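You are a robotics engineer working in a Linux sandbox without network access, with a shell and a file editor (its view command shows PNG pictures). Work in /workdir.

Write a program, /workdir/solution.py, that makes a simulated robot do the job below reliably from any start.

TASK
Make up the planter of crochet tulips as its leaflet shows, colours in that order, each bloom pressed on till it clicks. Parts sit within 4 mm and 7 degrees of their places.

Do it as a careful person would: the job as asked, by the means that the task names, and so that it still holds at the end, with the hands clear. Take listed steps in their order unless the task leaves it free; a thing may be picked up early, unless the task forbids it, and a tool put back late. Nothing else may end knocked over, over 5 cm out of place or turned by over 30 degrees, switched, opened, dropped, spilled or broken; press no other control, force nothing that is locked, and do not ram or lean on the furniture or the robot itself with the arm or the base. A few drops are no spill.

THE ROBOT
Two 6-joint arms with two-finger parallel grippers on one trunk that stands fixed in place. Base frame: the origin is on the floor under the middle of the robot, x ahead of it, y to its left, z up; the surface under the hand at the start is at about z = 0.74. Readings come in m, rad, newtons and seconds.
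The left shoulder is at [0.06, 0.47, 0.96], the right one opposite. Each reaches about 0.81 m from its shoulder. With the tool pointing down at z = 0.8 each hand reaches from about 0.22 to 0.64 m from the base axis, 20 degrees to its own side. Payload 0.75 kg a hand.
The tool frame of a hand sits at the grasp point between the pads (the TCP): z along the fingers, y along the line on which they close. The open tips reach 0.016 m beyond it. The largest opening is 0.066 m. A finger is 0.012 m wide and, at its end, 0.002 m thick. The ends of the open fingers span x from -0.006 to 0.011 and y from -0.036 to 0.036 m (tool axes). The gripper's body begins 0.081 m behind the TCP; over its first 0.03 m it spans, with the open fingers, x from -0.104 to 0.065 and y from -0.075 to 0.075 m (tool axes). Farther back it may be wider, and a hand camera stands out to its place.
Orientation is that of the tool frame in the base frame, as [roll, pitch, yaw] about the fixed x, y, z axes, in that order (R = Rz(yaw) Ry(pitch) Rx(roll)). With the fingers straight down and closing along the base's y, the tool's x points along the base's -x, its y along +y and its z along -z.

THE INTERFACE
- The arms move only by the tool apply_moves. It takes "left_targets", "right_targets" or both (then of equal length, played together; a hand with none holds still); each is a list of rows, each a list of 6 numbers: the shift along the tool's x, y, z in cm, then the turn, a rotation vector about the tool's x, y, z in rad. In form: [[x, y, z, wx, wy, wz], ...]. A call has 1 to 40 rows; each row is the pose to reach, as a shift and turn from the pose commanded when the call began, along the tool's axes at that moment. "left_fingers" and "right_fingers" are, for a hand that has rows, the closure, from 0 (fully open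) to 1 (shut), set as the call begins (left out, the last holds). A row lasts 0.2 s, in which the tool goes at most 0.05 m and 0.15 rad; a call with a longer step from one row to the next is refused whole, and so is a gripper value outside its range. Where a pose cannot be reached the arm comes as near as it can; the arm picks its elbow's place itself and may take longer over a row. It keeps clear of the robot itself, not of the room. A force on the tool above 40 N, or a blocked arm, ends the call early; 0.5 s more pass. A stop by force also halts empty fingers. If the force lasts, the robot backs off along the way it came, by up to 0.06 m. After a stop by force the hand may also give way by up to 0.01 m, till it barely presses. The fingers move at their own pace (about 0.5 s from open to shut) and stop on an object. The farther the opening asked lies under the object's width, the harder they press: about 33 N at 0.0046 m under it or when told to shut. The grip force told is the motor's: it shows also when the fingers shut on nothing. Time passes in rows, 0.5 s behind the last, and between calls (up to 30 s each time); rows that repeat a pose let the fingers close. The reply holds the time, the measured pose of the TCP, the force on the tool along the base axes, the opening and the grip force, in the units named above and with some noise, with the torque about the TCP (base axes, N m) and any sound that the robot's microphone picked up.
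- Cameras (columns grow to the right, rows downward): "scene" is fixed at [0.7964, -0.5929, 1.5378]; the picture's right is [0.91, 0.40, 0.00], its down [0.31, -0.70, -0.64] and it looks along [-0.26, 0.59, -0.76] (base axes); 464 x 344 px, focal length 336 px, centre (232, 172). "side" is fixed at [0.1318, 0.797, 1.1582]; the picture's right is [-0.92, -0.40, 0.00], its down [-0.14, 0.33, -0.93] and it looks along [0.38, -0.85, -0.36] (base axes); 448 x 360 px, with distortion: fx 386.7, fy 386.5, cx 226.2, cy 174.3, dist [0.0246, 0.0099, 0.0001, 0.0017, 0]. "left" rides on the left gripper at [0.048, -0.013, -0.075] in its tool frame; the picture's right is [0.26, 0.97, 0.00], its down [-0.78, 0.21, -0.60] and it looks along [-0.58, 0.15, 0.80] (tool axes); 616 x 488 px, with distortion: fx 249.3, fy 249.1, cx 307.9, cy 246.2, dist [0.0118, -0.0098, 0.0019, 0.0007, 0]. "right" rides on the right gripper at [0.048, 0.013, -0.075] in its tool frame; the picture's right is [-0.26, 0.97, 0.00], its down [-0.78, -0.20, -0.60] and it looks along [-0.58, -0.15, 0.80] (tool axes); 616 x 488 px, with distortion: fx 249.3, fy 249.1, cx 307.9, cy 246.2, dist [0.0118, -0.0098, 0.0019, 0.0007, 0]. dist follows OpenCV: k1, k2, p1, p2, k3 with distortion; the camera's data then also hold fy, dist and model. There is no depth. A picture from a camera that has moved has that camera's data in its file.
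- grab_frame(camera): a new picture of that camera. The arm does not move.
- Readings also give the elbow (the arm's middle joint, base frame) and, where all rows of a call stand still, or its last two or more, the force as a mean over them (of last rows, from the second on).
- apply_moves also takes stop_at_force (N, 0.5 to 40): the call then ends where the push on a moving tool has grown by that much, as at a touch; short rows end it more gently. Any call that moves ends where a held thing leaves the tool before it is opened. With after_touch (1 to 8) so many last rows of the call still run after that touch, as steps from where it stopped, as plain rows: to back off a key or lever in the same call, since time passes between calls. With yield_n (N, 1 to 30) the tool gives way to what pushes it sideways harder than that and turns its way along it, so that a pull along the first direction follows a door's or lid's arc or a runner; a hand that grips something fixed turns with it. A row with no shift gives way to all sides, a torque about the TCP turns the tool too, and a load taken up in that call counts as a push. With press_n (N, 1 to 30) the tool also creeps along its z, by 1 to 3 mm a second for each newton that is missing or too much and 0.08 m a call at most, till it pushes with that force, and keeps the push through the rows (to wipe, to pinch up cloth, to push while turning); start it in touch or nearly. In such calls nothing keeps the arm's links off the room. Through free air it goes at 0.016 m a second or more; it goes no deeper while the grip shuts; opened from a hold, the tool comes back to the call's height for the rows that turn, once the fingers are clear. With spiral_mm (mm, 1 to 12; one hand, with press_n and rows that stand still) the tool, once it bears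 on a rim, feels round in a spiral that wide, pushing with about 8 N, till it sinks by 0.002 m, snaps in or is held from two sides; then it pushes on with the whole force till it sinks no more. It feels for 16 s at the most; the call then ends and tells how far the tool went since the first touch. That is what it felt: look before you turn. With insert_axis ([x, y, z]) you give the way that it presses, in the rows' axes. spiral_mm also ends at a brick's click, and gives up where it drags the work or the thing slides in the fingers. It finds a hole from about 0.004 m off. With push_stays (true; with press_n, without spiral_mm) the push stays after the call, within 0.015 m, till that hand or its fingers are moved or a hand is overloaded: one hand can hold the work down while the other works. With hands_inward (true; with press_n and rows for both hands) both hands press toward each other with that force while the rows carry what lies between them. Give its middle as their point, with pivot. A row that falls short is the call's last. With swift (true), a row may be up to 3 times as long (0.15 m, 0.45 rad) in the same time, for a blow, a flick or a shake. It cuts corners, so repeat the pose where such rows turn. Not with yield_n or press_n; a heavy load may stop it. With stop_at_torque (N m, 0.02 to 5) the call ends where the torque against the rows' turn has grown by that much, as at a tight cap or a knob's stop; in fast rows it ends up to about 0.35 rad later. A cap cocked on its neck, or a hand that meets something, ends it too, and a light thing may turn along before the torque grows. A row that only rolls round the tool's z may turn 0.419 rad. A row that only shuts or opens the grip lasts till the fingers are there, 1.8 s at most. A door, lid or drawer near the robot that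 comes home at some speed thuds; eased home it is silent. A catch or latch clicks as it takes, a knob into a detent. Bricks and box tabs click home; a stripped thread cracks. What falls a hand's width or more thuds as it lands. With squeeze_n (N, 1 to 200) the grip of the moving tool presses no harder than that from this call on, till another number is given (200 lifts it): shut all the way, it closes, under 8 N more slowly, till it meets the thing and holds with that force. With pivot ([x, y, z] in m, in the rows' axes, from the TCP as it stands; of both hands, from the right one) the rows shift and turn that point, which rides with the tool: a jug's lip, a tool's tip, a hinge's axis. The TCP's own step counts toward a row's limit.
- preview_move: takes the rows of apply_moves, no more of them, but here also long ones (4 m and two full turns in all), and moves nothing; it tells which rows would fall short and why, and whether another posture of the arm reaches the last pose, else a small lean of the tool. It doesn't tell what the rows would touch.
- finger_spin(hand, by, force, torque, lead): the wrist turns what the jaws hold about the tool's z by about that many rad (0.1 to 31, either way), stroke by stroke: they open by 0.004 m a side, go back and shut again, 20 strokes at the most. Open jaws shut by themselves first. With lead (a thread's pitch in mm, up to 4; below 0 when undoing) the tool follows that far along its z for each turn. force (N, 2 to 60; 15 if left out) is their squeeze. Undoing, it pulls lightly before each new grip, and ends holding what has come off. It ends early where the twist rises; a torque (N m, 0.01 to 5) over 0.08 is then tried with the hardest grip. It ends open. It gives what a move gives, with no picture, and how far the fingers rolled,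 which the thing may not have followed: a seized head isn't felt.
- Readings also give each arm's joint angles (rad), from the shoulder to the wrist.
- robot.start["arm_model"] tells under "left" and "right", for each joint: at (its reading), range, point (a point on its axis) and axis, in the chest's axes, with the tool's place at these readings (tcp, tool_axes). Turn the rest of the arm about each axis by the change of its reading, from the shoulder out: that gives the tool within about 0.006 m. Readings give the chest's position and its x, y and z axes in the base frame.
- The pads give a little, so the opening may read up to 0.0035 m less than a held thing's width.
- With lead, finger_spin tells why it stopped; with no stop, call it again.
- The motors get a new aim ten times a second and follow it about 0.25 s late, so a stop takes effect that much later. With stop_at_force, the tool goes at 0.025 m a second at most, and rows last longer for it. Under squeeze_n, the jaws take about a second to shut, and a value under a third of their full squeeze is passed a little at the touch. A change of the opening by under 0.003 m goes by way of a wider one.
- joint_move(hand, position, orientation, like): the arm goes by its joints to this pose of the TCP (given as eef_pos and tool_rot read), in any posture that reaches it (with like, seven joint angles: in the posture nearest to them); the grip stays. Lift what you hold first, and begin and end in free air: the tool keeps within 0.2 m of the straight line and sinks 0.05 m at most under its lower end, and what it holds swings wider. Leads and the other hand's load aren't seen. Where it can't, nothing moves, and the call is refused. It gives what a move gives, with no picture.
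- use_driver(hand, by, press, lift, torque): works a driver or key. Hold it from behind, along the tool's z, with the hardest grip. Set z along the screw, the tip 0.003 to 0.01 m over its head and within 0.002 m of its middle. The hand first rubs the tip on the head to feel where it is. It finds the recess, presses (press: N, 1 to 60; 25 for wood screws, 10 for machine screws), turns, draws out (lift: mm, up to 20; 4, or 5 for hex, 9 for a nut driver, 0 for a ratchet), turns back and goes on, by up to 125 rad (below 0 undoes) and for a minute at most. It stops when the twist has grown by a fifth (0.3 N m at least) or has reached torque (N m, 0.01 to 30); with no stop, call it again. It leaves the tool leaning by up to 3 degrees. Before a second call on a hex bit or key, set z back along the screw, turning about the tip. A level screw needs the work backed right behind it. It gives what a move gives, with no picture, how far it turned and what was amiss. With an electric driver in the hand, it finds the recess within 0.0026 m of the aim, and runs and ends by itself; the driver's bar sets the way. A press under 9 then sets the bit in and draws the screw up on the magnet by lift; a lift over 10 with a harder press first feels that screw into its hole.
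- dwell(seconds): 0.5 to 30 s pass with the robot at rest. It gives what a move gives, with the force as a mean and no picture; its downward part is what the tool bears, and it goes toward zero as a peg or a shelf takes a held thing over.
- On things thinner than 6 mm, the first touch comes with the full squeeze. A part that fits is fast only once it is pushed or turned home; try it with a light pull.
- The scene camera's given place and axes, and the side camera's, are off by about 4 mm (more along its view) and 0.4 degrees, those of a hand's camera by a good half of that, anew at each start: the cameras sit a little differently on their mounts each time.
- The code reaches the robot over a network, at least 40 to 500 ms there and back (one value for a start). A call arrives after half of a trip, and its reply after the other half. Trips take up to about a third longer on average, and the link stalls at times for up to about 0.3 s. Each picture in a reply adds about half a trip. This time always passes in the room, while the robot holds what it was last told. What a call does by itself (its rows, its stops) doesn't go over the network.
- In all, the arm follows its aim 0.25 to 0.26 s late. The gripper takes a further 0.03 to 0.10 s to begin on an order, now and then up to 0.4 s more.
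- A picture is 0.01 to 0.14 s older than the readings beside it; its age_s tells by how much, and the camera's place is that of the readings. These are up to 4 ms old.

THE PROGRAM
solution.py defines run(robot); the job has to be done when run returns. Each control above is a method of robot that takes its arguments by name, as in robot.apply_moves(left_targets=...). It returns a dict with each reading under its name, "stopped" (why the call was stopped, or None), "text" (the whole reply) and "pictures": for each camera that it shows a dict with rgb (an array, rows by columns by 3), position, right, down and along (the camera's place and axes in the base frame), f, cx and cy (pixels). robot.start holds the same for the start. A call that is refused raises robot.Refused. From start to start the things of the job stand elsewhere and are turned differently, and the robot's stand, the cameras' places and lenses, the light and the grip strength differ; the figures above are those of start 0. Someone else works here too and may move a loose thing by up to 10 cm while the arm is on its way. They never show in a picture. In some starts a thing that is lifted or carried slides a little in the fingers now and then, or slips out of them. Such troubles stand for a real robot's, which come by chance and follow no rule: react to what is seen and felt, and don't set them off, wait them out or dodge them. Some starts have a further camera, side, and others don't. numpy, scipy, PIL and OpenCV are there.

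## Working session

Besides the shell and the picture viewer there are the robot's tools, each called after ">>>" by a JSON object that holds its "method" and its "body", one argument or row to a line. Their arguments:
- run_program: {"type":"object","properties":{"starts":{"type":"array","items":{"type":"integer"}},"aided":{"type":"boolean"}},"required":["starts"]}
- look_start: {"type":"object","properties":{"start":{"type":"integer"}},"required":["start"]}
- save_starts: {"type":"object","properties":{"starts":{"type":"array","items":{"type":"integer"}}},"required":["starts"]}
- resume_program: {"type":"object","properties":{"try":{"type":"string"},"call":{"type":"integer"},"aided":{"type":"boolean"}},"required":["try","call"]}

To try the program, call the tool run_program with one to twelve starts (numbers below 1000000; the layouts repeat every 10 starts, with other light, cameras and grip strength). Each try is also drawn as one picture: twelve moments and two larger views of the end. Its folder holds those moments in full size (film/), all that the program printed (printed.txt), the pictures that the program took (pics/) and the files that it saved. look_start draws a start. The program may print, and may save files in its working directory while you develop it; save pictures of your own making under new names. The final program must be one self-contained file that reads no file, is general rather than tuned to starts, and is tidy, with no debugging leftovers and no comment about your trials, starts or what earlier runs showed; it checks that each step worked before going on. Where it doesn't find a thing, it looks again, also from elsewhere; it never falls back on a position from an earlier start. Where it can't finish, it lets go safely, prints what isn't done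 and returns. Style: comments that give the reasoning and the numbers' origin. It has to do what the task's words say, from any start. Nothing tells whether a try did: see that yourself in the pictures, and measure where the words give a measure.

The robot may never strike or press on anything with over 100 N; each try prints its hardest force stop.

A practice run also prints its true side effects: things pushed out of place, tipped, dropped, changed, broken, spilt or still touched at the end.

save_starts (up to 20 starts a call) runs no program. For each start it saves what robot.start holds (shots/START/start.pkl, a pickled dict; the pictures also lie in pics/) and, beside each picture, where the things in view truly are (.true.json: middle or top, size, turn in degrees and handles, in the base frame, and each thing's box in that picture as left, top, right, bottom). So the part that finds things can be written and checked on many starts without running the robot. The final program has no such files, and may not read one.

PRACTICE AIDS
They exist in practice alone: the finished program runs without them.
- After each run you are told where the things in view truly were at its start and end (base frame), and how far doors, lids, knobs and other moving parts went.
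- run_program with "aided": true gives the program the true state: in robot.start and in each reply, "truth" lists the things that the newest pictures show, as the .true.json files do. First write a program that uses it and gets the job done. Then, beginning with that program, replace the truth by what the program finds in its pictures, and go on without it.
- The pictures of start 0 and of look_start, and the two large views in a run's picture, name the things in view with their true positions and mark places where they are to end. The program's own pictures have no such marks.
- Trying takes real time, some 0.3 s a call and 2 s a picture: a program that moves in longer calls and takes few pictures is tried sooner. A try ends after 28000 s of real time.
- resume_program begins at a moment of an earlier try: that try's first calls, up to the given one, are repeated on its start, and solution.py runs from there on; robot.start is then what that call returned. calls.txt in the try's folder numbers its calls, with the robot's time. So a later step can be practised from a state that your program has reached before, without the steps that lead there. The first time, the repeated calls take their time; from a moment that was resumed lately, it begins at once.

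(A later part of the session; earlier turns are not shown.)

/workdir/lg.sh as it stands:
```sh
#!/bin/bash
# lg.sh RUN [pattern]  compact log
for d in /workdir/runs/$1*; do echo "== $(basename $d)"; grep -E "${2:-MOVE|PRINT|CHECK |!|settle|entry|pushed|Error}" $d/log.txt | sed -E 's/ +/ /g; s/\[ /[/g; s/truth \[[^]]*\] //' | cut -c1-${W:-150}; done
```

```bash
cd /workdir && W=190 ./lg.sh 054_start134 'CHECK 0|MOVE pad|PRINT' | head -12; cat src/42_kinds.py; sed -n 1,60p dev/h.py
```

```text
== 054_start134
[122 265s] PRINT The leaflet shows, from the left: red, yellow, purple, white, pink
[163 383s] MOVE pad right 3.4 from [35.2 6.9] rest [31.4 -29.5] h-86 t25 at [0. 0. 42.]
[220 514s] MOVE pad right 1.2 from [31.3 -29.5] slot 0 [34.4 12.2] h95 t45 at [0. 0. 49.]
[223 526s] PRINT Trouble: the pad is not where it was.
[287 650s] MOVE pad right 1.2 from [34.6 -20.1] slot 0 [34.4 12.2] h95 t45 at [0. 0. 49.]
[321 743s] PRINT Trouble: the pad did not go in.
[323 757s] MOVE pad right 0.3 from [34.3 12.2] slot 0 [34.4 12.2] h95 t45 at [0.3 -0.8 49.2]
[349 801s] CHECK 0 pad 0.4 True [-1.5 0.2 0.6] [0.2 0. 0.4] d[3.5 1.2 -1.3] yaw96.0 tilt0 z[0.748, 0.8]
[1223 2578s] PRINT END done=17/17


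# ----------------------------------------------------------------------------
# The kinds of parts: how they may lie, be held and be fitted
# ----------------------------------------------------------------------------

PINCH = np.array([2, 0, 7]) * MM  # the middle of the fingers' pads, in the tool frame
FINGERTIP = np.array([-1, 0, 14.7]) * MM  # and a spot near their corner, for a stem that lies on the table
UPRIGHT = standing(0, 0, z=0)


@dataclass
class Hold:
    tool: Pose  # in the part's frame
    width: float  # what the opening reads
    dislike: float = 0.0
    fits: bool = True  # false if it serves only to move the part about on the table
    squeeze: float = FULL_SQUEEZE
    rough: bool = False  # true if the part may turn as the jaws shut, so that its width is not known

    @property
    def tilt(self):
        return round(np.arccos(-self.tool.R[2, 2]) / DEG)

    def opening(self, spare):
        return min(self.width + spare, FULL_OPENING)


def pinch(point_mm, width_mm, tilt, heading=0, bank=0, spot=PINCH, **options):
    """The hold of a part's point at a spot of the fingers, with the tool leaning so (degrees) and banked about the part's x."""
    R = about(0, bank * DEG) @ leaning(heading * DEG, tilt * DEG)
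    return Hold(Pose(np.multiply(point_mm, MM) - R @ spot, R), width_mm * MM, **options)


def lying(shape, middle_mm, down=(1, 0, 0)):
    """The pose in which a shape lies on the face that is met going down from its centre of mass."""
    faces = ConvexHull(shape.corners).equations
    closing = np.maximum(faces[:, :3] @ down, 1e-9)
    face = faces[np.argmin(-(faces @ [0, 0, middle_mm * MM, 1]) / closing)]
    return Pose(-face[3] * UP, swing(face[:3], -UP))


@dataclass(eq=False)
class Kind:
    name: str
    shape: Solid
    turns: int  # in how many turns about its z it looks the same (24 stands for round)
    rests: list  # its poses on the table, the usual one first
    holds: list = ()
    fallen_holds: list = ()  # further ones for a part that has fallen over
    seat: float = 0.0  # height of its foot over the origin of what takes it
    depth: float = 0.0  # how far it slides from the first touch to the seat
    drop: float = 0.0  # the last of that way, which it falls by itself
    gap: float = 14 * MM  # it is measured so far above its opening: clear of it, yet close to it in the pictures
    force: float = 0.0  # the push (N) that seats it
    clicks: bool = False
    sway: tuple = (1.5, 4, 1)  # degrees by which it may turn in the fingers: most about the line on which they close
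    tips: np.ndarray = field(default_factory=lambda: np.zeros((1, 3)))  # the points that must hit the opening
    aim: float = 0.5 * MM  # and how well: a third of their play
    bank: float = 26.7  # degrees by which the line between the jaws may slope
    lift: float = 30 * MM  # how far it is lifted straight up when it is picked
    approach: tuple = (50 * MM, 10 * MM)  # the open hand comes from so far above and behind
    resting_cost: float = 2.5  # a rest on the table is worth avoiding as much as a strained posture

    @property
    def round(self):
        return self.turns > 2

    def turned(self, pose):
        """All poses in which the part looks as it does in pose; for a lying one, the first has y level."""
        up = pose.R[..., 2, :]
        first = np.arctan2(up[..., 1], up[..., 0]) * self.round * (np.abs(up[..., 2]) < 0.9)
        angles = first[..., None] + 2 * np.pi * np.arange(self.turns) / self.turns
        return Pose(pose.p[..., None, :], pose.R[..., None, :, :]) @ standing(0, 0, angles, 0)

    def like(self, pose, model):
        """The pose that looks like pose and is nearest to model."""
        if self.round:
            return Pose(pose.p, swing(model.R[:, 2], pose.R[:, 2]) @ model.R)
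        poses = self.turned(pose)
        return poses[np.argmax(poses.R[:, :, 0] @ model.R[:, 0])]


# Seats and depths: the planter's floor is 8 mm thick and its rim 46 mm high; the
# pad's holes are 36.5 mm deep; a stem is 135 mm long, the last 12 mm being its pin.
# The pad is let go before the fingers meet the rim; a high pinch gets it out again. The
# fingers must lean by 40 degrees or more to keep the hand off a stem that rises above them.
# A part that has fallen over is taken with any tilt; below 0, the camera is on the other side.
FALLEN_TILTS = (75, 90, -90, -105, -120, -135)
PLANTER_KIND = Kind("planter", PLANTER, 2, [UPRIGHT],
                    [pinch((along, wall, 38), 7.8, tilt, heading, dislike=(along / 45) ** 2)
                     for along in range(-100, 101, 20) for wall in (-34.6, 34.6)
                     for tilt in (15, 30, 40) for heading in (0, 180)], lift=0)
RACK_KIND = Kind("rack", RACK, 2, [UPRIGHT])
# A pad that has fallen on its side or its back is turned over by standing it on its end.
PAD_KIND = Kind("pad", PAD, 2, [UPRIGHT] + [lying(PAD, 40, down) for down in np.eye(3)],
                [pinch((along, 0, height), 57.8, tilt, dislike=(along / 30) ** 2 + (height - 42) / 8)
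                 for along in range(20, -81, -20) for height, tilt in ((42, 10), (42, 25), (42, 36), (49, 45), (50.5, 25))],
                [pinch((along, y, z), width, tilt, bank=bank, dislike=(along / 30) ** 2, fits=False)
                 for along in (0, -20, -40) for tilt in (25, 36)
                 for y, z, width, bank in ((0, 10, 57.8, 180), (-19, 26, 52, 90), (19, 26, 52, -90))],
                seat=8 * MM, depth=38 * MM, drop=11 * MM, gap=60 * MM,  # nearer, it would hide the planter
                force=6, tips=np.array([(-140, 0, 0), (140, 0, 0)]) * MM, aim=0.9 * MM,
                bank=45)  # a dropped one may lean on the planter
STEM_KIND = Kind("stem", STEM, 24, [UPRIGHT.shifted(6 * MM * UP), lying(STEM, 60)],
                 [pinch((0, 0, height), 5.6, tilt, dislike=(height - 54) / 40 + max(tilt - 45, 0) / 25)
                  for height in (54, 70) for tilt in (38, 45, 53, 62)],
                 [pinch((0, 0, 68), 5.6, tilt, spot=FINGERTIP, fits=0 < tilt < 75) for tilt in (45, 55, 65) + FALLEN_TILTS],
                 seat=16 * MM, depth=36.5 * MM, force=5, lift=45 * MM, approach=(10 * MM, 45 * MM), resting_cost=12)
# A leaf pair's sleeve can be pinched only with the blades between the jaws. One that
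# faces the wrong way for that is first moved by a blade, which slopes by 22 degrees.
# The sleeve has facets, and a hard squeeze would roll it from an edge onto one of them.
LEAVES_KIND = Kind("leaf pair", LEAVES, 2, [UPRIGHT, lying(LEAVES, 24)],
                   [pinch((0, 0, 17), 17.8, tilt, 90 + askew, dislike=abs(askew) / 12, squeeze=12)
                    for tilt in (10, 25, 36, 40, 45, 52) for askew in (0, -12, 12) if tilt > 10 or not askew]
                   + [pinch((near, 17.5, 46), 2.5, tilt, heading, -22, dislike=0.5, fits=False)
                      for tilt in (45, 55, 65, 72) for heading, near in ((0, -2.5), (180, 2.5))],
                   [pinch((near * np.sign(tilt), 17.5, 46), 2.5, tilt, heading, -22, dislike=0.5, fits=False)
                    for tilt in FALLEN_TILTS[1:] for heading, near in ((0, -2.5), (180, 2.5))],
                   seat=36.5 * MM, depth=98.5 * MM, force=4, sway=(1.5, 4, 8), aim=0.8 * MM, approach=(50 * MM, 25 * MM))
TOADSTOOL_KIND = Kind("toadstool", TOADSTOOL, 24, [UPRIGHT, lying(TOADSTOOL, 40), lying(TOADSTOOL, 40, UP)],
                      [pinch((0, 0, 45.5), 32.5, tilt, dislike=abs(tilt - 45) / 100)
                       for tilt in (10, 25, 35, 45, 55, 65)],
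                      [pinch((0, 0, 45.5), 32.5, tilt, dislike=0.3, fits=False) for tilt in FALLEN_TILTS + (-150,)],
                      seat=32.5 * MM, depth=20 * MM, force=5, resting_cost=4)
BLOOM_KINDS = {colour: Kind(colour + " bloom", shape, 24, [UPRIGHT, lying(shape, 20), lying(shape, 20, UP)],
                            [pinch((0, 0, 24), 33, tilt, dislike=abs(tilt - 35) / 100)
                             for tilt in (10, 25, 35, 45, 52)]
                            + [pinch((0, 0, 28), 33, tilt, heading, dislike=0.3) for tilt in (56, 62) for heading in (0, 7.5)],
                            [pinch((0, 0, 22), 33, tilt, dislike=0.3, fits=False) for tilt in FALLEN_TILTS]
                            + [pinch((0, 0, 20), 39.5, 0, bank=bank, dislike=1, fits=False) for bank in (-90, 90)],  # end to end
                            seat=123 * MM, depth=12 * MM, force=14, clicks=True, aim=0.7 * MM,
                            sway=(0.7, 1, 1))  # its outline is too round to tell more
               for colour, shape in BLOOMS.items()}


def leftward(pose):
    """The planter or the pad turned end for end if need be, so that its first hole is on the robot's left."""
    return pose @ standing(0, 0, np.pi * (pose.R[..., 1, 0] < 0), 0)


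@dataclass(eq=False)
class Part:
    kind: Kind
    pose: Pose = None  # where it was last seen
    lost: bool = True
    fitted: bool = False
    misses: int = 0  # how often a hand has failed to take it or to put it in

    @property
    def holds(self):
        return [*self.kind.holds, *(self.kind.fallen_holds if self.pose.R[2, 2] < 0.9 else ())]

    @property
    def skin(self):
        return self.pose.place(self.kind.shape.skin)

    def covers(self, points, swell):
        """Whether each point is inside the part, or within swell of it."""
        shape, points = self.kind.shape, self.pose.local(points)
        near = length(points - shape.middle) < shape.radius + swell
        near[near] = shape.gap(points[near]) < swell
        return near

    def met(self, eye, rays, swell=0.0):
        """How far along each ray from eye the part is met (inf if it is missed)."""
        shape, eye, rays = self.kind.shape, self.pose.local(eye), rays @ self.pose.R
        met, to_middle = np.full(len(rays), np.inf), shape.middle - eye
        near = to_middle @ to_middle - (rays @ to_middle) ** 2 < (shape.radius + swell) ** 2
        if near.any():
            met[near] = shape.entries(eye, rays[near], swell).min(1)
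        return met


@dataclass(eq=False)
class Slot:
    """A place in the finished planter: on the part in the slot below, shifted by offset."""
    kind: Kind
    below: object = None
    offset: tuple = (0, 0, 0)
    part: Part = None
    tries: int = 0  # to put a part in
    corrections: int = 0  # of a part that was in
    clicked: bool = False
    bias: np.ndarray = field(default_factory=lambda: np.zeros(2))  # a bloom is let go so far from plumb
    done: bool = False  # its part has been seen to sit well

    @property
    def settled(self):
        """Whether it is done, or as good as eight corrections could make it."""
        return self.done or self.part is not None and self.corrections >= 8

    def over(self, pose):
        return pose @ standing(*self.offset[:2], z=self.kind.seat + self.offset[2])

    @property
    def depth(self):
        return self.kind.depth - self.offset[2]

    @property
    def hover(self):
        return self.depth + self.kind.gap

    @property
    def pose(self):
        return self.over(self.below.part.pose)

    @property
    def plumb(self):
        """Its pose if no stem leans."""
        return self.over(self.below.pose) if self.below.kind is STEM_KIND else self.pose

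    @property
    def lean(self):
        """How far its part's middle is from plumb."""
        return (self.part.pose.place(self.kind.shape.middle) - self.plumb.p)[:2]

    def planned(self, site):
        """Its pose with the planter at site."""
        return self.over(self.below.planned(site)) if self.below else site
# ---- dev harness ----
import pickle,time,types,glob,os
np.set_printoptions(precision=1,suppress=True,linewidth=170)
DEV=types.SimpleNamespace(calls=0,views=[],truth=[],start=None,t=0,log=open('log.txt','w'),bench=None)
_call=Link.call
def _logged(self,name,**k):
    DEV.calls+=1
    r=_call(self,name,**k)
    if r.get('truth'): DEV.truth=r['truth']
    DEV.t=r.get('time_s',DEV.t); DEV.last=r
    odd=[l for l in r['text'].splitlines() if l.startswith('heard')]+([r['stopped']] if r['stopped'] else [])
    if odd: log('  !',name,odd)
    return r
Link.call=_logged
def log(*a): print(f'[{DEV.calls} {DEV.t:.0f}s]',*a,file=DEV.log,flush=True)
_look=Arm.look
def _looked(self):
    v=_look(self); v.n=len(DEV.views); v.fits=[]
    DEV.views.append(dict(side=v.arm.side,q=v.q,opening=v.opening,oq=v.other[1:],lens=v.lens,distortion=v.distortion,focal=v.focal,pose=P2(v.pose),call=DEV.calls,truth=DEV.truth,fits=v.fits)); return v
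Arm.look=_looked
def P2(p): return None if p is None else (np.array(p.p),np.array(p.R))
def dump_views():
    pickle.dump(dict(start=DEV.start,state=state(DEV.bench),views=DEV.views),open('views.pkl','wb'))
SHAPES=dict(PLANTER=PLANTER,PAD=PAD,EYELETS=EYELETS,RACK=RACK,STEM=STEM,LEAVES=LEAVES,TOADSTOOL=TOADSTOOL,**BLOOMS)
def shname(s): return next((k for k,x in SHAPES.items() if x is s),'?')
_fit=fit_widely; _fit1=fit
def fit(*a):
    DEV.nfit=getattr(DEV,'nfit',0)+1; _fit1(*a)
def fit_widely(guesses,views,reach=8*MM):
    before=[g.pose for g in guesses]; DEV.nfit=0; _fit(guesses,views,reach)
    if len(views)<=8 and not getattr(DEV,'quiet',0):
        rec=[(shname(g.shape),P2(g.pose),P2(b),g.spread,P2(g.frame),[(r.kind.name,P2(r.pose),r in g.rivals) for r in g.screens]) for g,b in zip(guesses,before)]
        for v in views: v.fits.append(rec)
        log('  fit'+('*%d'%DEV.nfit)*(DEV.nfit>1),[v.n for v in views],*[f"{shname(g.shape)} a{g.agreement:.2f} s{g.shown/MM:.0f} d{(g.pose.p-b.p)/MM} r{rotvec_of(g.pose.R@b.R.T)/DEG} q{g.doubt(np.zeros(3))/MM:.1f}" for g,b in zip(guesses,before)])
_find=Slices.find
def _quiet_find(self,*a):
    DEV.quiet=1; r=_find(self,*a); DEV.quiet=0; log('  find',a[0].name,len(self.views),[(round(g.agreement,2),(g.pose.p/MM).round().tolist(),round(g.pose.R[2,2],2)) for g in r]); return r
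Slices.find=_quiet_find
def state(b):
    return dict(calls=DEV.calls,arms=[dict({k:getattr(a,k,None) for k in('trim','aim','aim_known','grey','finger_pixels')},errors=a.chain.errors,anchor=P2(a.chain.anchor),grip=P2(a.grip),held=b.parts.index(a.held) if a.held else None) for a in b.arms],
        parts=[(P2(p.pose),p.fitted,p.lost) for p in b.parts],seen=b.clutter.seen_through.astype(np.uint8),extra=b.dev_state() if hasattr(b,'dev_state') else None)
def checkpoint(b,tag=''):
    pickle.dump(dict(start=DEV.start,state=state(b)),open(f'ck{DEV.calls}.pkl','wb')); log('CHECKPOINT',DEV.calls,tag)
def restore(b,s):
    for a,d in zip(b.arms,s['arms']):
        for k in('trim','aim','aim_known','grey','finger_pixels'): setattr(a,k,d[k])
        a.chain.errors=d['errors']; a.chain.anchor=Pose(*d['anchor']); a.grip=d['grip'] and Pose(*d['grip']); a.held=None if d['held'] is None else b.parts[d['held']]
    for p,(pose,f,*l) in zip(b.parts,s['parts']): p.pose=pose and Pose(*pose); p.fitted=f; p.lost=l[0] if l else False
    b.clutter.seen_through=s['seen'].astype(int)[-len(b.clutter.cells):]
def begin(robot,cls,ck=None):
    if ck:
        d=pickle.load(open(glob.glob('/workdir/runs/'+ck)[0],'rb')); DEV.start=d['start']; b=cls(types.SimpleNamespace(start=d['start'])); b.link.robot=robot; restore(b,d['state']); DEV.calls=d['state']['calls']
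        if d['state']['extra'] is not None: b.dev_restore(d['state']['extra'])
        b.link.call('dwell',seconds=0.5)
    else:
        DEV.start={k:v for k,v in robot.start.items() if k!='truth'}; b=cls(robot)
    DEV.bench=b; return b
def tr(*names):
    for t in DEV.truth:
        if any(n in t['name'] for n in names): log('   truth',t['name'],t['centre'],'yaw',t['yaw'],'tilt',t['tilt'],t['foot_top_z'])
```

View /workdir/runs/054_start138/film.png

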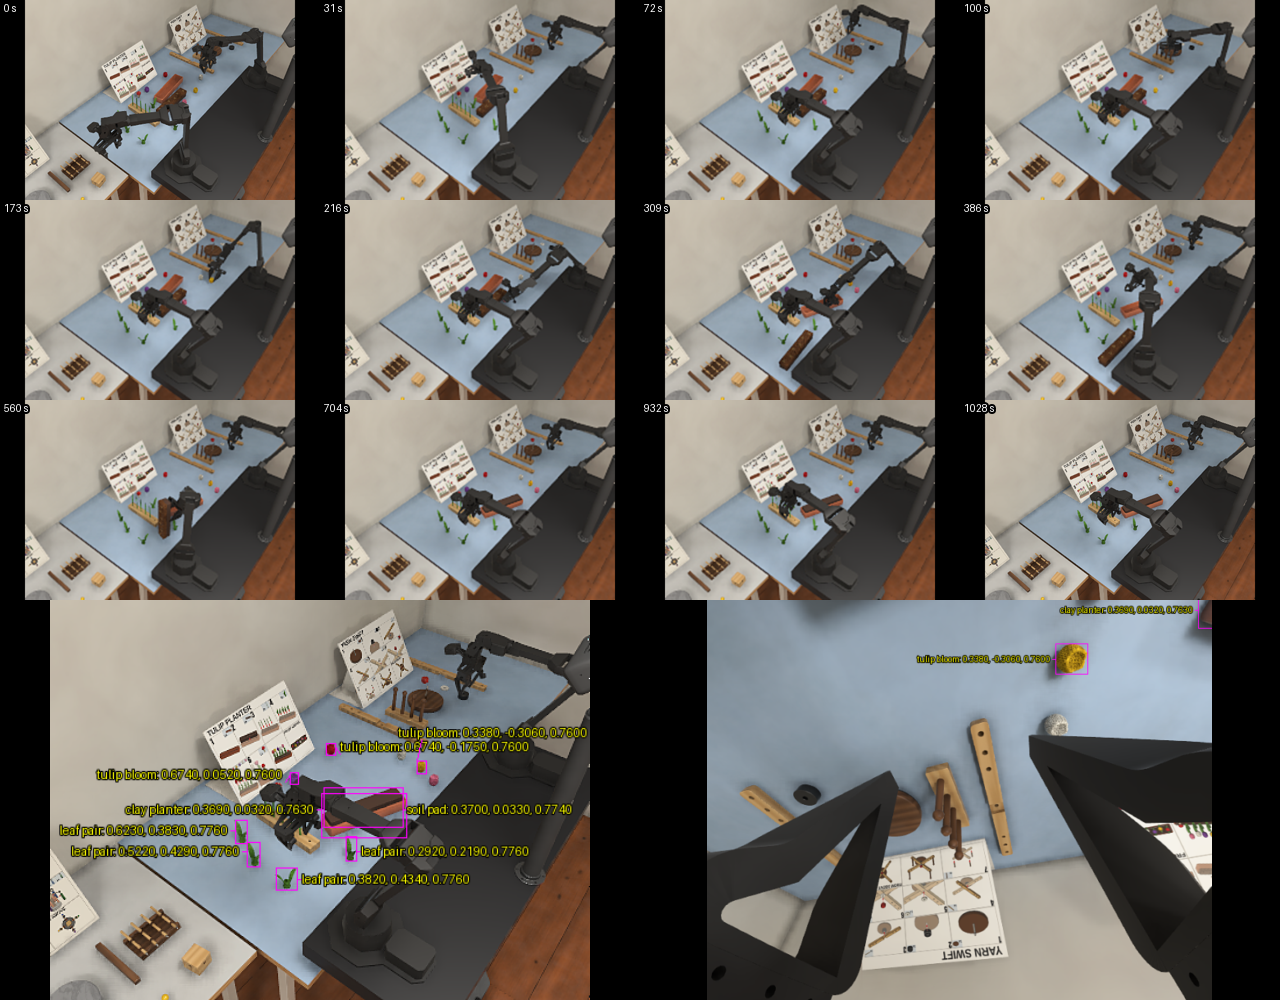

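```bash
cd /workdir && for r in 054_start135 054_start138; do W=230 ./lg.sh $r 'find pad|MOVE pad|slipped|fit.*PAD' | head -30; done; cat src/17_shapes.py src/40_fitting.py; cat dev/padtest.py; cat lib.py | head -80
```

```text
== 054_start135
[66 126s] find pad 30 [(np.float64(0.87), [341.0, -3.0, 739.0], np.float64(1.0))]
[66 126s] MOVE pad right 3.5 from [34.1 -0.3] rest [65.6 -39. ] h-25 t36 at [0. 0. 42.]
[68 162s] fit [30] PAD a0.94 s426 d[0.1 1.9 -0.3] r[0.1 -0.2 -0.2] q0.6
[85 193s] fit [33] PAD a0.92 s437 d[3.4 1.8 1. ] r[-0.1 -0.3 0.2] q0.4
[100 226s] MOVE pad right 1.2 from [65.9 -38.9] slot 0 [52.8 -2.7] h72 t45 at [0. 0. 49.]
[104 239s] fit*16 [37] PAD a0.78 s279 d[-11.3 25.6 0.3] r[-0.4 -0.1 1.1] q0.7
[108 249s] PRINT Trouble: the pad slipped out of the fingers.
[173 372s] find pad 30 [(np.float64(0.9), [737.0, -405.0, 794.0], np.float64(-1.0))]
[173 372s] MOVE pad right 4.9 from [73.7 -40.5] rest [56.1 -37. ] h106 t144 at [0. 0. 10.]
[175 408s] fit [68] PAD a0.97 s279 d[-4.9 2.7 1. ] r[-0. -0. -0.2] q1.9
[185 423s] fit [69] PAD a0.97 s282 d[-2.9 1.8 0.7] r[-0.1 -0.2 0.2] q2.0
[186 428s] MOVE pad right 5.2 from [72.9 -40. ] rest [53.8 -37.6] h100 t144 at [0. 0. 10.]
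[188 436s] fit [70] PAD a0.97 s283 d[-1.2 0.9 0.7] r[-0. -0.1 0. ] q2.0
[205 465s] fit [73] PAD a0.86 s261 d[-0.3 1.2 0.4] r[0.1 -0.1 1.5] q0.9
[205 465s] MOVE pad right 1.8 from [53.7 -37.5] slot 0 [52.8 -2.7] h72 t25 at [0. 0. 50.5]
[208 481s] fit*21 [74] PAD a0.57 s292 d[-2.3 0.2 -0.7] r[0.1 -0. -1.3] q0.8
[218 503s] fit*21 [76, 77] PAD a0.44 s435 d[-0.1 -2.1 0.4] r[-0.3 -0.5 -0.1] q0.7 PLANTER a0.97 s734 d[-1.7 0.1 -0.1] r[-0. -0. -0.2] q0.7
[220 509s] fit*21 [76, 77, 78] PAD a0.49 s757 d[-1.6 -2.8 1.1] r[0.1 0.8 0.1] q0.4 PLANTER a0.97 s1399 d[-1.6 -0.1 0.4] r[-0. 0.2 -0.1] q0.4
[238 536s] fit*21 [79, 80] PAD a0.30 s277 d[0.4 -0.5 -0.6] r[-0.2 -0.4 -0.2] q0.7
[242 542s] fit*21 [81, 82] PAD a0.21 s231 d[0.2 1.4 -0.2] r[-0.4 0.3 -0.5] q1.9
[244 548s] fit*21 [81, 82, 83] PAD a0.16 s265 d[0.3 -0. 0.1] r[-0.4 -0.6 -0.4] q1.2
[246 559s] fit*21 [81, 82, 83, 84] PAD a0.16 s341 d[1.1 -0.1 -0.4] r[-0.7 -1.4 -0.3] q1.3
[310 688s] find pad 30 []
[372 833s] find pad 30 []
[422 965s] find pad 24 []
== 054_start138
[66 123s] find pad 30 [(np.float64(0.79), [447.0, 50.0, 739.0], np.float64(1.0))]
[107 236s] MOVE pad left 3.4 from [44.7 5. ] rest [27.6 43.5] h95 t10 at [0. 0. 42.]
[110 248s] fit [38] PAD a0.80 s443 d[0.8 0.1 -0.2] r[0.1 -0.1 -0. ] q0.5
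[124 278s] fit [41] PAD a0.95 s526 d[-1. -0.5 -0.5] r[-0. -0. 0.] q0.5
[142 321s] MOVE pad left 1.2 from [27.5 43.4] slot 0 [37. 3.3] h-114 t25 at [0. 0. 50.5]
[145 335s] fit [45] PAD a0.95 s476 d[0.1 -0.2 -0.5] r[-0.1 0. -0. ] q0.5
[152 348s] PRINT Trouble: the pad slipped out of the fingers.
[218 470s] find pad 30 [(np.float64(0.94), [285.0, 417.0, 793.0], np.float64(-1.0))]
[218 470s] MOVE pad left 3.9 from [28.5 41.7] rest [31.9 34.5] h-109 t155 at [0. 0. 10.]
[220 505s] fit [77] PAD a0.91 s285 d[-0.9 6.6 0.5] r[0.2 -0.1 -0.1] q1.7
[234 531s] fit [80] PAD a0.84 s275 d[-1.1 -1.8 0.8] r[-0.5 -0.2 0.3] q1.0
[234 531s] MOVE pad left 1.2 from [31.8 34.3] slot 0 [37. 3.3] h-114 t45 at [0. 0. 49.]
[237 549s] fit*21 [81] PAD a0.54 s212 d[-0.4 -1.1 -0.5] r[0.1 0.4 1.6] q0.7
[247 572s] fit*21 [83, 84] PAD a0.47 s358 d[-2.3 -3.3 -2. ] r[-2.1 2. 0.6] q0.8 PLANTER a0.92 s671 d[0.2 0.7 -0.5] r[-0.1 0. -0.2] q0.9
[249 577s] fit*21 [83, 84, 85] PAD a0.51 s565 d[-3.2 -3.2 -1.8] r[-2.4 2.1 -0.1] q0.6 PLANTER a0.82 s1114 d[1.7 0.4 -0.7] r[0.2 -0. 0.3] q0.6
[268 606s] fit*21 [86, 87] PAD a0.25 s165 d[1.8 2.4 -0.8] r[-0.3 -0.5 -0.1] q1.2
[272 612s] fit*21 [88, 89] PAD a0.17 s155 d[0.9 2.8 -0.1] r[-0.1 0. 0.2] q1.0
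[274 619s] fit*21 [88, 89, 90] PAD a0.22 s330 d[1.5 2.6 -0.5] r[-0.4 -0.6 0.3] q0.7
[277 632s] fit*21 [88, 89, 90, 91] PAD a0.23 s467 d[1.6 1.4 -0.4] r[-0.6 -1.3 0.4] q0.5
[341 759s] find pad 30 []
[403 899s] find pad 30 []
[453 1028s] find pad 24 []


# ----------------------------------------------------------------------------
# Shapes of the parts and of the hand. Their sizes are in mm, taken from close-ups.
# ----------------------------------------------------------------------------

class Solid:
    """A body made of convex pieces, each given as (its materials, its corners in mm).

    Seen from below, any piece may show the materials in underside too.
    """

    def __init__(self, pieces, spacing=2.5 * MM, underside=""):
        self.spacing = spacing
        self.hulls = [ConvexHull(np.array(corners, float) * MM) for _, corners in pieces]
        self.corners = np.vstack([hull.points[hull.vertices] for hull in self.hulls])
        self.middle = (self.corners.min(0) + self.corners.max(0)) / 2
        self.radius = length(self.corners - self.middle).max()
        self.accepts = np.array([[name in names.split() for name in COLOUR] for names, _ in pieces])
        self.underside = np.array([name in underside.split() for name in COLOUR])
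        faces = [np.unique(hull.equations.round(6), axis=0) for hull in self.hulls]
        self.first = np.r_[0, np.cumsum([len(face) for face in faces])[:-1]]
        self.normals, self.offsets = np.vstack(faces)[:, :3], np.vstack(faces)[:, 3]
        self.flat = np.array([np.ptp(hull.points[:, 2]) < 0.5 * MM for hull in self.hulls])

    def gaps(self, points):
        """Distance of points from each piece: below 0 inside, a little short off corners."""
        return np.maximum.reduceat(points @ self.normals.T + self.offsets, self.first, axis=-1)

    def gap(self, points):
        return self.gaps(points).min(-1)

    def entries(self, eye, rays, swell=0.0):
        """How far along each ray from eye each piece is met (inf if it is missed)."""
        closing = -(rays @ self.normals.T)
        way = (eye @ self.normals.T + self.offsets - swell) / np.where(np.abs(closing) < 1e-9, 1e-9, closing)
        enter = np.maximum.reduceat(np.where(closing > -1e-9, way, -np.inf), self.first, axis=-1)
        leave = np.minimum.reduceat(np.where(closing > -1e-9, np.inf, way), self.first, axis=-1)
        return np.where((enter < leave) & (leave > 0), enter, np.inf)

    @cached_property
    def creases(self):
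        """Points along all edges: place, edge (one share of it), both faces' normals, piece."""
        found = []
        for piece, hull in enumerate(self.hulls):
            for i, neighbours in enumerate(hull.neighbors):
                for j in neighbours[neighbours > i]:
                    normals = hull.equations[[i, j], :3]
                    if length(normals[0] - normals[1]) > 1e-4:
                        a, b = hull.points[np.intersect1d(hull.simplices[i], hull.simplices[j])]
                        count = int(np.ceil(length(b - a) / self.spacing))
                        found += [(a + (b - a) * (k + 0.5) / count, (b - a) / count, normals, piece)
                                  for k in range(count)]
        return [np.array(column) for column in zip(*found)]

    def outline(self, eye):
        """The silhouette seen from eye: points, outward directions, lengths and pieces."""
        points, edges, normals, piece = self.creases
        facing = apply(normals, eye - points) > 0
        rim = (facing[:, 0] != facing[:, 1]) & self.accepts.any(1)[piece]
        points, edges, normals, piece = points[rim], edges[rim], normals[rim], piece[rim]
        across = np.cross(edges, unit(points - eye))
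        outward = unit(across) * np.sign((across * normals.sum(1)).sum(1))[:, None]
        rays = points + 0.7 * MM * outward - eye
        met = self.entries(eye, unit(rays))[:, ~self.flat].min(1, initial=np.inf)
        # A flat piece is a mark on the others: only what lies before it spoils its rim.
        free = np.where(self.flat[piece], met > length(rays) - 3 * MM, np.isinf(met))
        return points[free], outward[free], length(across[free]), piece[free]

    @cached_property
    def skin(self):
        """Points all over the surface, about 4 mm apart."""
        random = np.random.default_rng(0)
        points = [self.corners]
        for hull in self.hulls:
            for triangle in hull.points[hull.simplices]:
                longest = length(triangle - np.roll(triangle, 1, axis=0)).max()
                area = length(np.cross(*(triangle[1:] - triangle[0]))) / 2
                points.append(random.dirichlet([1] * 3, int(area / MM ** 2 / 2 + longest / MM)) @ triangle)
        points = np.vstack(points)
        points = points[self.gap(points) > -0.3 * MM]
        return points[np.unique(np.floor(points / (4 * MM)), axis=0, return_index=True)[1]]


def lathe(*profile, at=(0, 0), sides=20):
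    """Corners of a turned piece, from (radius, height) pairs."""
    angles = 2 * np.pi * np.arange(sides) / sides
    grown = 1 + (np.pi / sides) ** 2 / 6  # the polygon is as wide as the circle on average
    return [(at[0] + grown * r * np.cos(a), at[1] + grown * r * np.sin(a), z) for r, z in profile for a in angles]


def block(x, y, z):
    return list(itertools.product(x, y, z))


def slab(long, wide, z, bevel=0.0):
    """A block about the z axis, with its upright edges bevelled."""
    a, b = long / 2, wide / 2
    return block((-a, a), (bevel - b, b - bevel), z) + block((bevel - a, a - bevel), (-b, b), z)


def blades():
    """A leaf pair's two blades; each station is (outward, height, width)."""
    stations = [(9.4, 21.3, 12.5), (13.5, 37.3, 18.4), (21.6, 57.3, 16), (33.3, 72.3, 6)]
    return [[(x * w / 2, side * (y + thick), z) for y, z, w in pair for x in (-1, 1) for thick in (-1, 1)]
            for side in (-1, 1) for pair in zip(stations, stations[1:])]


HOLES = np.array([(125 - 50 * k, 8 * (-1) ** (k + 1), 52.5) for k in range(6)]) * MM
# The holes differ in depth, as the tulips on the leaflet do in height: so much higher than the middle ones a stem stands.
STEM_RISES = np.array([-10, 12, 0, 0, 12]) * MM

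PLANTER = Solid([("clay", slab(299, 67, (0,), 6) + slab(308.4, 76.5, (3.6, 44), 6) + slab(303.5, 71.5, (46,), 6))], 7 * MM)
EYELET_RINGS = [("wood", lathe((7.6, 52.3), (7.6, 52.5), at=hole / MM, sides=16)) for hole in HOLES]
EYELETS = Solid(EYELET_RINGS)  # all that shows well of the pad once it is in the planter
PAD = Solid([("soil dark", slab(286, 54, (0, 28))), ("soil dark", slab(289, 57.8, (28, 52)))] + EYELET_RINGS, 7 * MM)
RACK = Solid([("wood other soil dark white", slab(260, 50, (0, 30), 2))], 7 * MM)
STEM = Solid([("wood", lathe((1.75, 0), (3.25, 7), (3.25, 22), sides=12)),
              ("green", lathe((3.3, 22), (3.3, 121.5), sides=12)),
              ("", lathe((1.8, 121.5), (1.8, 135), sides=8))])
LEAVES = Solid([("green", corners)
                for corners in [lathe((10.5, 0), (12, 1.3), (12, 5.8)), lathe((9.2, 5.8), (9.2, 26.3))] + blades()])
TOADSTOOL = Solid([("wood", lathe((1.75, 0), (3.25, 7), (3.25, 20), sides=12)),
                   ("white dark", lathe((9.3, 20.5), (9.5, 24), (8.1, 41.5))),
                   ("red", lathe((15.8, 41.5), (17, 43), (16.4, 50), (11.6, 56), (2.5, 59)))],
                  underside="white clay other")  # cream, with a thin red rim that blurs to other hues
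BLOOMS = {colour: Solid([(colour + " green", lathe((9.5, 0.7), (13.9, 5), (14.8, 7))),
                         (colour + " dark" * (colour == "white"),  # white yarn looks dark in the hand's shadow
                          lathe((14.8, 7), (16, 10), (16.9, 16), (17.2, 22), (16.5, 29), (15.4, 35), (14, 40)))])
          for colour in ("red", "yellow", "purple", "white", "pink")}

# The hand in the tool frame. FINGER is the one on the +y side with the jaws shut.
FINGER = Solid([("", block((-1, 10), (0, 2), (16, 8)) + block((-26, 27), (3, 29), (-45, -81)))])
HAND_BODY = Solid([("", block((42, 66), (-35, 35), (-100, -69))),  # the camera
                   ("", block((-38, 42), (-75, 75), (-100, -75))),  # the fingers' rail
                   ("", block((-104, -38), (-30, 30), (-135, -85))),  # the bracket on top
                   ("", block((-38, 38), (-40, 40), (-235, -100)))])  # motor and wrist


# The robot's trunk is a beam along the table's near side. This is its upper front edge,
# measured in pictures, and moved out by what the robot's own guard keeps free.
TRUNK_X, TRUNK_Z = 0.17 + 12 * MM, 0.833 + 12 * MM
TRUNK_SKIN = np.array([(TRUNK_X - max(way, 0), y, TRUNK_Z + min(way, 0))
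                       for way in np.arange(-10, 11) * 0.01 for y in np.arange(-0.6, 0.6, 0.01)])


def hand_entry(tool, opening, eye, rays, swell=0.0, body=True):
    """How far along each ray from eye a hand is met (inf if it is missed)."""
    eye, rays = tool.local(eye), rays @ tool.R
    met = [FINGER.entries(eye * mirror - [0, opening / 2, 0], rays * mirror, swell)
           for mirror in np.array([[1, 1, 1], [1, -1, 1]])]
    return np.concatenate(met + [HAND_BODY.entries(eye, rays, swell)] * body, axis=-1).min(-1)


# ----------------------------------------------------------------------------
# Measuring parts: their outlines are fitted to the colour edges in the pictures
# ----------------------------------------------------------------------------

@dataclass
class Guess:
    """Where a shape is thought to be, and by how much that may be off.

    spread holds the likely shifts along and turns about the axes of frame (by
    default the base's axes at the shape's origin). The parts in screens may hide
    some of the shape; those in rivals have its colour, and spoil its outline from behind too.
    """
    shape: Solid
    pose: Pose
    spread: np.ndarray
    frame: Pose = None
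    screens: list = ()
    rivals: list = ()
    firm: bool = False  # true if it is not to be looked for farther away
    agreement: float = 0.0  # after a fit: the share of its outline that the pictures confirm
    shown: float = 0.0  # and how long the confirmed outline is, in all views together
    covariance: np.ndarray = None

    def __post_init__(self):
        self.frame = self.frame or Pose(self.pose.p, np.eye(3))

    def doubt(self, point):
        """After a fit: the standard error of a point of the shape, in the worst level direction."""
        lever = self.frame.local(self.pose.place(point))
        J = (self.frame.R @ np.c_[np.eye(3), -cross_matrix(lever)])[:2]
        return np.sqrt(np.linalg.eigvalsh(J @ self.covariance @ J.T)[-1])


def spread(shift_mm, turn_degrees):
    return np.r_[np.broadcast_to(shift_mm, 3) * MM, np.broadcast_to(turn_degrees, 3) * DEG]


@dataclass
class Trace:
    """The part of an outline that no hand hides, and how far out its edge is seen (or nan)."""
    points: np.ndarray
    outward: np.ndarray
    span: np.ndarray
    piece: np.ndarray
    pixel: np.ndarray
    offset: np.ndarray


def trace(guess, view, reach, fine):
    """Look across the outline, up to reach each way, for where the piece's colour ends."""
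    eye = guess.pose.local(view.pose.p)
    points, outward, span, piece = guess.shape.outline(eye)
    points, outward = guess.pose.place(points), outward @ guess.pose.R.T
    rays, usable = unit(points - view.pose.p), np.ones(len(points), bool)
    for part in guess.screens:
        usable &= part.met(view.pose.p, rays, 1.5 * MM) > (1 if part in guess.rivals else length(points - view.pose.p))
    points, outward, span, piece = points[usable], outward[usable], span[usable], piece[usable]
    pixel, at = view.pixel_size(points), view.project(points)
    across = (view.project(points + 0.1 * MM * outward) - at) / (0.1 * MM)
    pace = np.maximum(reach / 10, 0.45 * pixel)
    ticks = np.arange(-14.5, 15)
    samples = at[:, None] + (pace[:, None] * ticks)[..., None] * across[:, None]
    labels = view.labels_at(samples)
    accepts = guess.shape.accepts | guess.shape.underside & (eye[2] < 0)
    own, hidden = accepts[piece[:, None], labels], labels == COLOUR["hidden"]
    if (own & (labels == COLOUR["white"])).any():  # white yarn ends where brighter paper or wall begins
        brightness = view.colours_at(samples).sum(-1)
        own &= (labels != COLOUR["white"]) | (brightness < 1.3 * np.percentile(brightness[:, :10], 75, axis=1)[:, None])

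    def windows(flags):
        return np.lib.stride_tricks.sliding_window_view(flags, 5, axis=1).mean(-1)

    places = ticks[5:-4] - 0.5
    drop = windows(own)[:, :-5] - windows(own)[:, 5:] - 2 * windows(hidden)[:, 5:]
    best = (drop - 0.02 * np.abs(places)).argmax(1)
    found = drop[np.arange(len(best)), best] > 0.5
    offset = np.where(found, places[best] * pace, np.nan)
    if fine and found.any():
        offset[found] = sharpen(view, at[found], across[found], offset[found])
    plain = found | ~hidden[:, 10:20].any(1)
    return Trace(points[plain], outward[plain], span[plain], piece[plain], pixel[plain], offset[plain])


def sharpen(view, at, across, offset):
    """Place edges to a fraction of a pixel: add up how much of the inner colour lies across each."""
    ticks = np.linspace(-2.75, 2.75, 12)
    pixel = 1 / length(across)
    for _ in range(3):
        places = offset[:, None] + pixel[:, None] * ticks
        colours = view.colours_at(at[:, None] + places[..., None] * across[:, None])
        outer = colours[:, -2:].mean(1)
        contrast = colours[:, :2].mean(1) - outer
        share = apply(colours[:, 2:-2] - outer[:, None], contrast) / (length(contrast)[:, None] ** 2 + 1)
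        offset = offset + pixel * np.clip((np.clip(share, -0.2, 1.2) - 0.5).sum(1) / 2, -1, 1)
    return np.where(length(contrast) > 12, offset, np.nan)


def fit(guesses, views, reach=8 * MM):
    """Move the guesses till their outlines lie on the edges in all views.

    Each view may turn by the 2 mrad that calibration leaves open. Shapes that are
    fitted together share that error, so it drops out of the way between them. Blur
    and shade may also swell each outline by 0.5 mm, so its size tells little of its distance.
    """
    per_view = [2e-3] * 3 + [0.5 * MM] * len(guesses)
    scale = np.r_[np.concatenate([guess.spread for guess in guesses]), per_view * len(views)]
    starts, x = [guess.frame.inverse() @ guess.pose for guess in guesses], np.zeros(len(scale))
    reaches = list(reach * 0.7 ** np.arange(max(np.log(reach / (2 * MM)) / np.log(1 / 0.7), 1))) + [0] * 3
    for reach in reaches:
        normal, slope = np.diag(scale ** -2), -x / scale ** 2
        for k, guess in enumerate(guesses):
            seen = guess.shown = 0.0
            for j, view in enumerate(views):
                edge = trace(guess, view, max(reach, 2 * MM), fine=not reach)
                seen += edge.span.sum()
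                found = np.isfinite(edge.offset)
                points, outward, span = edge.points[found], edge.outward[found], edge.span[found]
                facing = outward @ guess.frame.R
                J = np.c_[facing, np.cross(guess.frame.local(points) - x[6 * k:6 * k + 3], facing),
                          np.cross(points - view.pose.p, outward), np.ones(len(points))]
                first = 6 * len(guesses) + len(per_view) * j
                index = np.r_[6 * k:6 * k + 6, first:first + 3, first + 3 + k]
                miss = edge.offset[found] - J[:, 6:] @ x[index[6:]]
                # An edge is good to half a pixel, and stitches make it 0.4 mm rough.
                noise = np.hypot(0.5 * edge.pixel[found], 0.4 * MM)
                weight = span / (4 * MM) / noise ** 2 / (1 + (miss / (1.5 * noise + reach / 2)) ** 2) ** 2
                normal[np.ix_(index, index)] += J.T * weight @ J
                slope[index] += J.T * weight @ miss
                guess.shown += span[np.abs(miss) < 2 * noise].sum()
            guess.agreement = guess.shown / (seen + 10 * MM)
        covariance = np.linalg.inv(normal)
        x += covariance @ slope
        for k, guess in enumerate(guesses):
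            own = slice(6 * k, 6 * k + 6)
            guess.pose = guess.frame @ Pose(x[own][:3], turn(x[own][3:])) @ starts[k]
            guess.covariance = covariance[own, own]


def fit_widely(guesses, views, reach):
    """Like fit, but a guess that fits badly is also tried from starts that lie a few times its spread away."""
    firsts, random = [replace(guess, spread=2 * guess.spread) for guess in guesses], np.random.default_rng(0)
    fit(guesses, views, reach)
    moved = False
    for guess, first in zip(guesses, firsts):
        best = guess
        for x in random.normal(size=(20, 6)) * 1.3 * first.spread:
            if best.agreement > 0.6 or guess.firm:
                break
            other = replace(first, pose=first.frame @ Pose(x[:3], turn(x[3:])) @ first.frame.inverse() @ first.pose)
            fit([other], views, reach)
            if other.agreement > 0.5 and other.agreement * other.shown > 1.3 * best.agreement * best.shown:
                best, moved = other, True
        guess.pose = best.pose
    if moved:
        fit(guesses, views, 2 * MM)
exec(open('/workdir/dev/dry.py').read().split("if __name__")[0])
n=int(sys.argv[1]); b=make(n); b.choose_site(); rng=np.random.default_rng(1)
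while b.prepare(): pass
part=b.pad; slot=b.slots[0]
others=np.vstack([p.skin for p in b.placed([part])]+[b.clutter.skin]); print()
for rest in PAD_KIND.rests[1:]:
    out=[]; t0=time.time()
    while len(out)<8:
        part.pose=standing(*rng.uniform((.3,-.3,0),(.6,.4,6.3)))@rest
        gap=level_gaps(others,part.skin).min()
        if gap<4*MM: continue
        m,_=b.plan([part],slot); out.append('%.1f%s'%(m.cost,'' if m.last else '>z%.1f'%m.target.R[2,2]) if m.arm else 'NONE(%d,%d,%d g%d)'%(*(part.pose.p[:2]*100),yaw_of(part.pose)/DEG,gap/MM))
    print(n,rest.R[2],*out,'%.0fs'%(time.time()-t0),flush=True)
import sys,glob,pickle,time,types,os; sys.path.insert(0,'/workdir')
for _f in sorted(glob.glob('/workdir/src/*.py')): exec(compile(open(_f).read(),_f,'exec'))
from mont import mont
from tools_truth import truth
np.set_printoptions(precision=2,suppress=True,linewidth=170)
def toview(d,link):
    v=View.__new__(View); v.__dict__.update({k:x for k,x in d.items() if k not in('hands','cache','tool')}); v.pose=Pose(*d['pose']); v.arm=link.arms[d['side']]; o=v.arm.other
    v.other=(o,o.chain.solve(Pose(np.array([0.30,np.sign(o.chain.shoulder[1])*0.5,1.05]),leaning(0,0.1))),.066)
    if 'hands' in d:
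        p,R,op=d['hands'][o.side]; v.other=(o,o.chain.solve(Pose(p,R)),op); v.tools={s:Pose(*h[:2]) for s,h in d['hands'].items()}
    return v
def bgr(v,rot=True): return np.ascontiguousarray(v.rgb[::-1,::-1,::-1] if rot else v.rgb[...,::-1])
def survey(n):
    d=pickle.load(open(f'/workdir/data/cal{n}.pkl','rb'))
    link=Link(types.SimpleNamespace(start=d['start']))
    for s,a in link.arms.items(): a.chain.errors=d['errors'][s]
    V=[toview(x,link) for x in d['views']]
    for a in link.arms.values(): a.learn_camera([v for v in V if v.arm is a])
    return link,V,d['points']
PAL={'other':(128,128,0),'white':(255,255,255),'dark':(60,60,60),'shade':(40,60,120),'table':(120,160,220),'purple':(140,0,220),'pink':(255,130,200),'soil':(110,60,10),'clay':(255,110,40),'wood':(240,210,140),'red':(255,0,0),'yellow':(255,240,0),'green':(0,190,0),'hidden':(0,0,0)}
def labim(L): return np.array([PAL[k][::-1] for k in COLOUR],np.uint8)[L]
def crop(v,gs,px=300,c=None,half=None,gamma=.7,lab=False,found=True):
    """zoom on guesses with model outline (cyan) and found edges (magenta)"""
    if c is None: c=gs[0].pose.place(gs[0].shape.corners).mean(0)
    if half is None: half=length(gs[0].pose.place(gs[0].shape.corners)-c).max()*1.2
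    uv=v.project(c); h=half/v.pixel_size(c); k=px/(2*h)
    M=np.array([[-k,0,px/2+k*uv[0]],[0,-k,px/2+k*uv[1]]])
    im=cv2.warpAffine(labim(v.labels) if lab else (255*(v.rgb[...,::-1]/255.)**gamma).astype(np.uint8),M,(px,px),flags=cv2.INTER_NEAREST if lab else cv2.INTER_CUBIC)
    def dots(P,col):
        for x,y in v.project(P)@M[:,:2].T+M[:,2]:
            if 0<=x<px and 0<=y<px: cv2.circle(im,(int(x*4),int(y*4)),4,col,-1,cv2.LINE_AA,2)
    for g in gs:
        P=g.shape.outline(g.pose.local(v.pose.p))[0]
        if len(P): dots(g.pose.place(P),(255,255,0))
        if found:
            e=trace(g,v,2*MM,True); ok=np.isfinite(e.offset)
            if ok.any(): dots(e.points[ok]+e.outward[ok]*e.offset[ok,None],(255,0,255))
    return im
ALLK={k.name:k for k in [PLANTER_KIND,PAD_KIND,RACK_KIND,STEM_KIND,LEAVES_KIND,TOADSTOOL_KIND,*BLOOM_KINDS.values()]}
def world(n):
    d=pickle.load(open(f'/workdir/data/cal{n}.pkl','rb')); w=pickle.load(open(f'/workdir/data/world{n}.pkl','rb'))
    link=Link(types.SimpleNamespace(start=d['start']))
    for s,a in link.arms.items(): a.chain.errors=d['errors'][s]; a.chain.anchor=Pose(*w['anchor']); a.q=a.parked
    C=Clutter(); C.seen_through=w['seen'][-len(C.cells):]
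    return link,[Part(ALLK[k],Pose(p,R)) for k,p,R in w['parts']],C
SHAPES=dict(PLANTER=PLANTER,PAD=PAD,EYELETS=EYELETS,RACK=RACK,STEM=STEM,LEAVES=LEAVES,TOADSTOOL=TOADSTOOL,**BLOOMS)
def rundir(r):
    return sorted(glob.glob(f'/workdir/runs/{r}*' if r else '/workdir/runs/*'))[-1]
View.rgb=cached_property(lambda v:cv2.imread(v.file)[...,::-1].copy()); View.rgb.__set_name__(View,'rgb')
def load(r=''):
    d=pickle.load(open(rundir(r)+'/views.pkl','rb')); link=Link(types.SimpleNamespace(start=d['start'])); V=[]
    F=sorted((f for f in glob.glob(rundir(r)+'/pics/*.png') if '/000_' not in f),key=lambda f:int(f.split('/')[-1].split('_')[0]))[-len(d['views']):]
    for a,s in zip(link.arms.values(),d['state']['arms']):
        a.chain.errors=s['errors']; a.chain.anchor=Pose(*s['anchor']); a.grey=s['grey']; a.finger_pixels=s['finger_pixels']
    for x in d['views']:
        v=View.__new__(View); v.__dict__.update(x); v.pose=Pose(*x['pose']); v.arm=link.arms[x['side']]; v.other=(v.arm.other,*x['oq']); v.file=F[len(V)]; V.append(v)
        if x['call']<67 and len(V)<=30 and 'ck66.pkl' in os.listdir(rundir(r)): v.pose=v.arm.chain.camera(v.q)
    return link,V,d['state']
def guesses(rec,before=False):
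    G=[]
    for n,p,b,sp,f,sc in rec:
        S=[Part(ALLK[k],Pose(*q)) for k,q,_ in sc]; G.append(Guess(SHAPES[n],Pose(*(b if before else p)),sp,Pose(*f),S,[s for s,x in zip(S,sc) if x[2]]))
    return G
```

```bash
cd /workdir && cat dev/tumble.py; cat dev/ck.py; grep -l "find pad" runs/*/log.txt | while read f; do n=$(grep -c "find pad" $f); [ $n -gt 1 ] && echo $f $n; done; du -sh runs | tail -1; df -h . | tail -1
```

```text
exec(open('/workdir/dev/ck.py').read())
def test(run,ck,kind,first,near):
    link,V,st=load(run); b=ckjob(run,ck); V=V[first:first+30]
    parts=[Part(p.kind,Pose(*s[0]),s[2],s[1]) for p,s in zip(b.parts,st['parts'])]
    taken=[p for p in parts if not p.lost and not (p.kind is kind and length((p.pose.p-near)[:2])<.13)]
    S=Slices(V); t=time.time(); G=S.find(kind,3,kind.rests,taken,[np.array(near)]); print(run,kind.name,[v.call for v in V[::29]],'%.0fs'%(time.time()-t)); t=time.time()
    for g in G: print('  ',g.pose.place(kind.shape.middle)/MM,g.pose.R[:,2],'%.2f %d'%(g.agreement,g.shown/MM))
    return G,V,b,parts
if __name__=='__main__':
    for a in [('050_start115',101,PAD_KIND,37,(.566,-.18,.9)),('050_start119',116,PAD_KIND,39,(.32,.1,.86)),('050_start121',174,TOADSTOOL_KIND,68,(.387,.08,.74)),('050_start121',174,BLOOM_KINDS['yellow'],68,(.41,-.05,.74)),('050_start121',174,BLOOM_KINDS['purple'],68,(.44,-.11,.74)),('050_start121',174,BLOOM_KINDS['white'],68,(.54,-.23,.74))]:
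        test(*a)
# offline Job from a checkpoint: b=ckjob('043_start5',352)
exec(open('/workdir/lib.py').read())
def ckjob(run,call):
    d=pickle.load(open(rundir(run)+f'/ck{call}.pkl','rb')); b=Job(types.SimpleNamespace(start=d['start'])); s=d['state']
    for a,x in zip(b.arms,s['arms']):
        for k in('trim','aim','aim_known','grey','finger_pixels'): setattr(a,k,x[k])
        a.chain.errors=x['errors']; a.chain.anchor=Pose(*x['anchor']); a.grip=x['grip'] and Pose(*x['grip']); a.held=None if x['held'] is None else b.parts[x['held']]
        a.q=2*a.aim-a.aims(a.aim)
    for p,(pose,f,l) in zip(b.parts,s['parts']): p.pose=pose and Pose(*pose); p.fitted=f; p.lost=l
    b.clutter.seen_through=s['seen'].astype(int)[-len(b.clutter.cells):]; e=s['extra']
    b.lay_out(e['colours']); b.path=e['path'] and Pose(*e['path']); b.decided=e['decided']
    for x,(k,done) in zip(b.slots,e['slots']): x.part=None if k is None else b.parts[k]; x.done=done; x.clicked=x.kind.clicks and k is not None
    for a,h in zip(b.arms,e['holds']): a.hold=h and Hold(Pose(*h[0]),h[1],fits=h[2])
    return b
runs/038_start5/log.txt 3
runs/046_start19/log.txt 2
runs/049_start100/log.txt 2
runs/049_start104/log.txt 7
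runs/049_start107/log.txt 2
runs/050_start110/log.txt 2
runs/050_start111/log.txt 3
runs/050_start112/log.txt 2
runs/050_start113/log.txt 2
runs/050_start114/log.txt 2
runs/050_start115/log.txt 4
runs/050_start116/log.txt 2
runs/050_start117/log.txt 2
runs/050_start118/log.txt 2
runs/050_start119/log.txt 4
runs/050_start120/log.txt 2
runs/050_start121/log.txt 2
runs/051_start115/log.txt 3
runs/051_start119/log.txt 2
runs/051_start125/log.txt 2
runs/054_start134/log.txt 2
runs/054_start135/log.txt 5
runs/054_start138/log.txt 5
14G	runs
/dev/vda        252G   16G   66G  19% /
```

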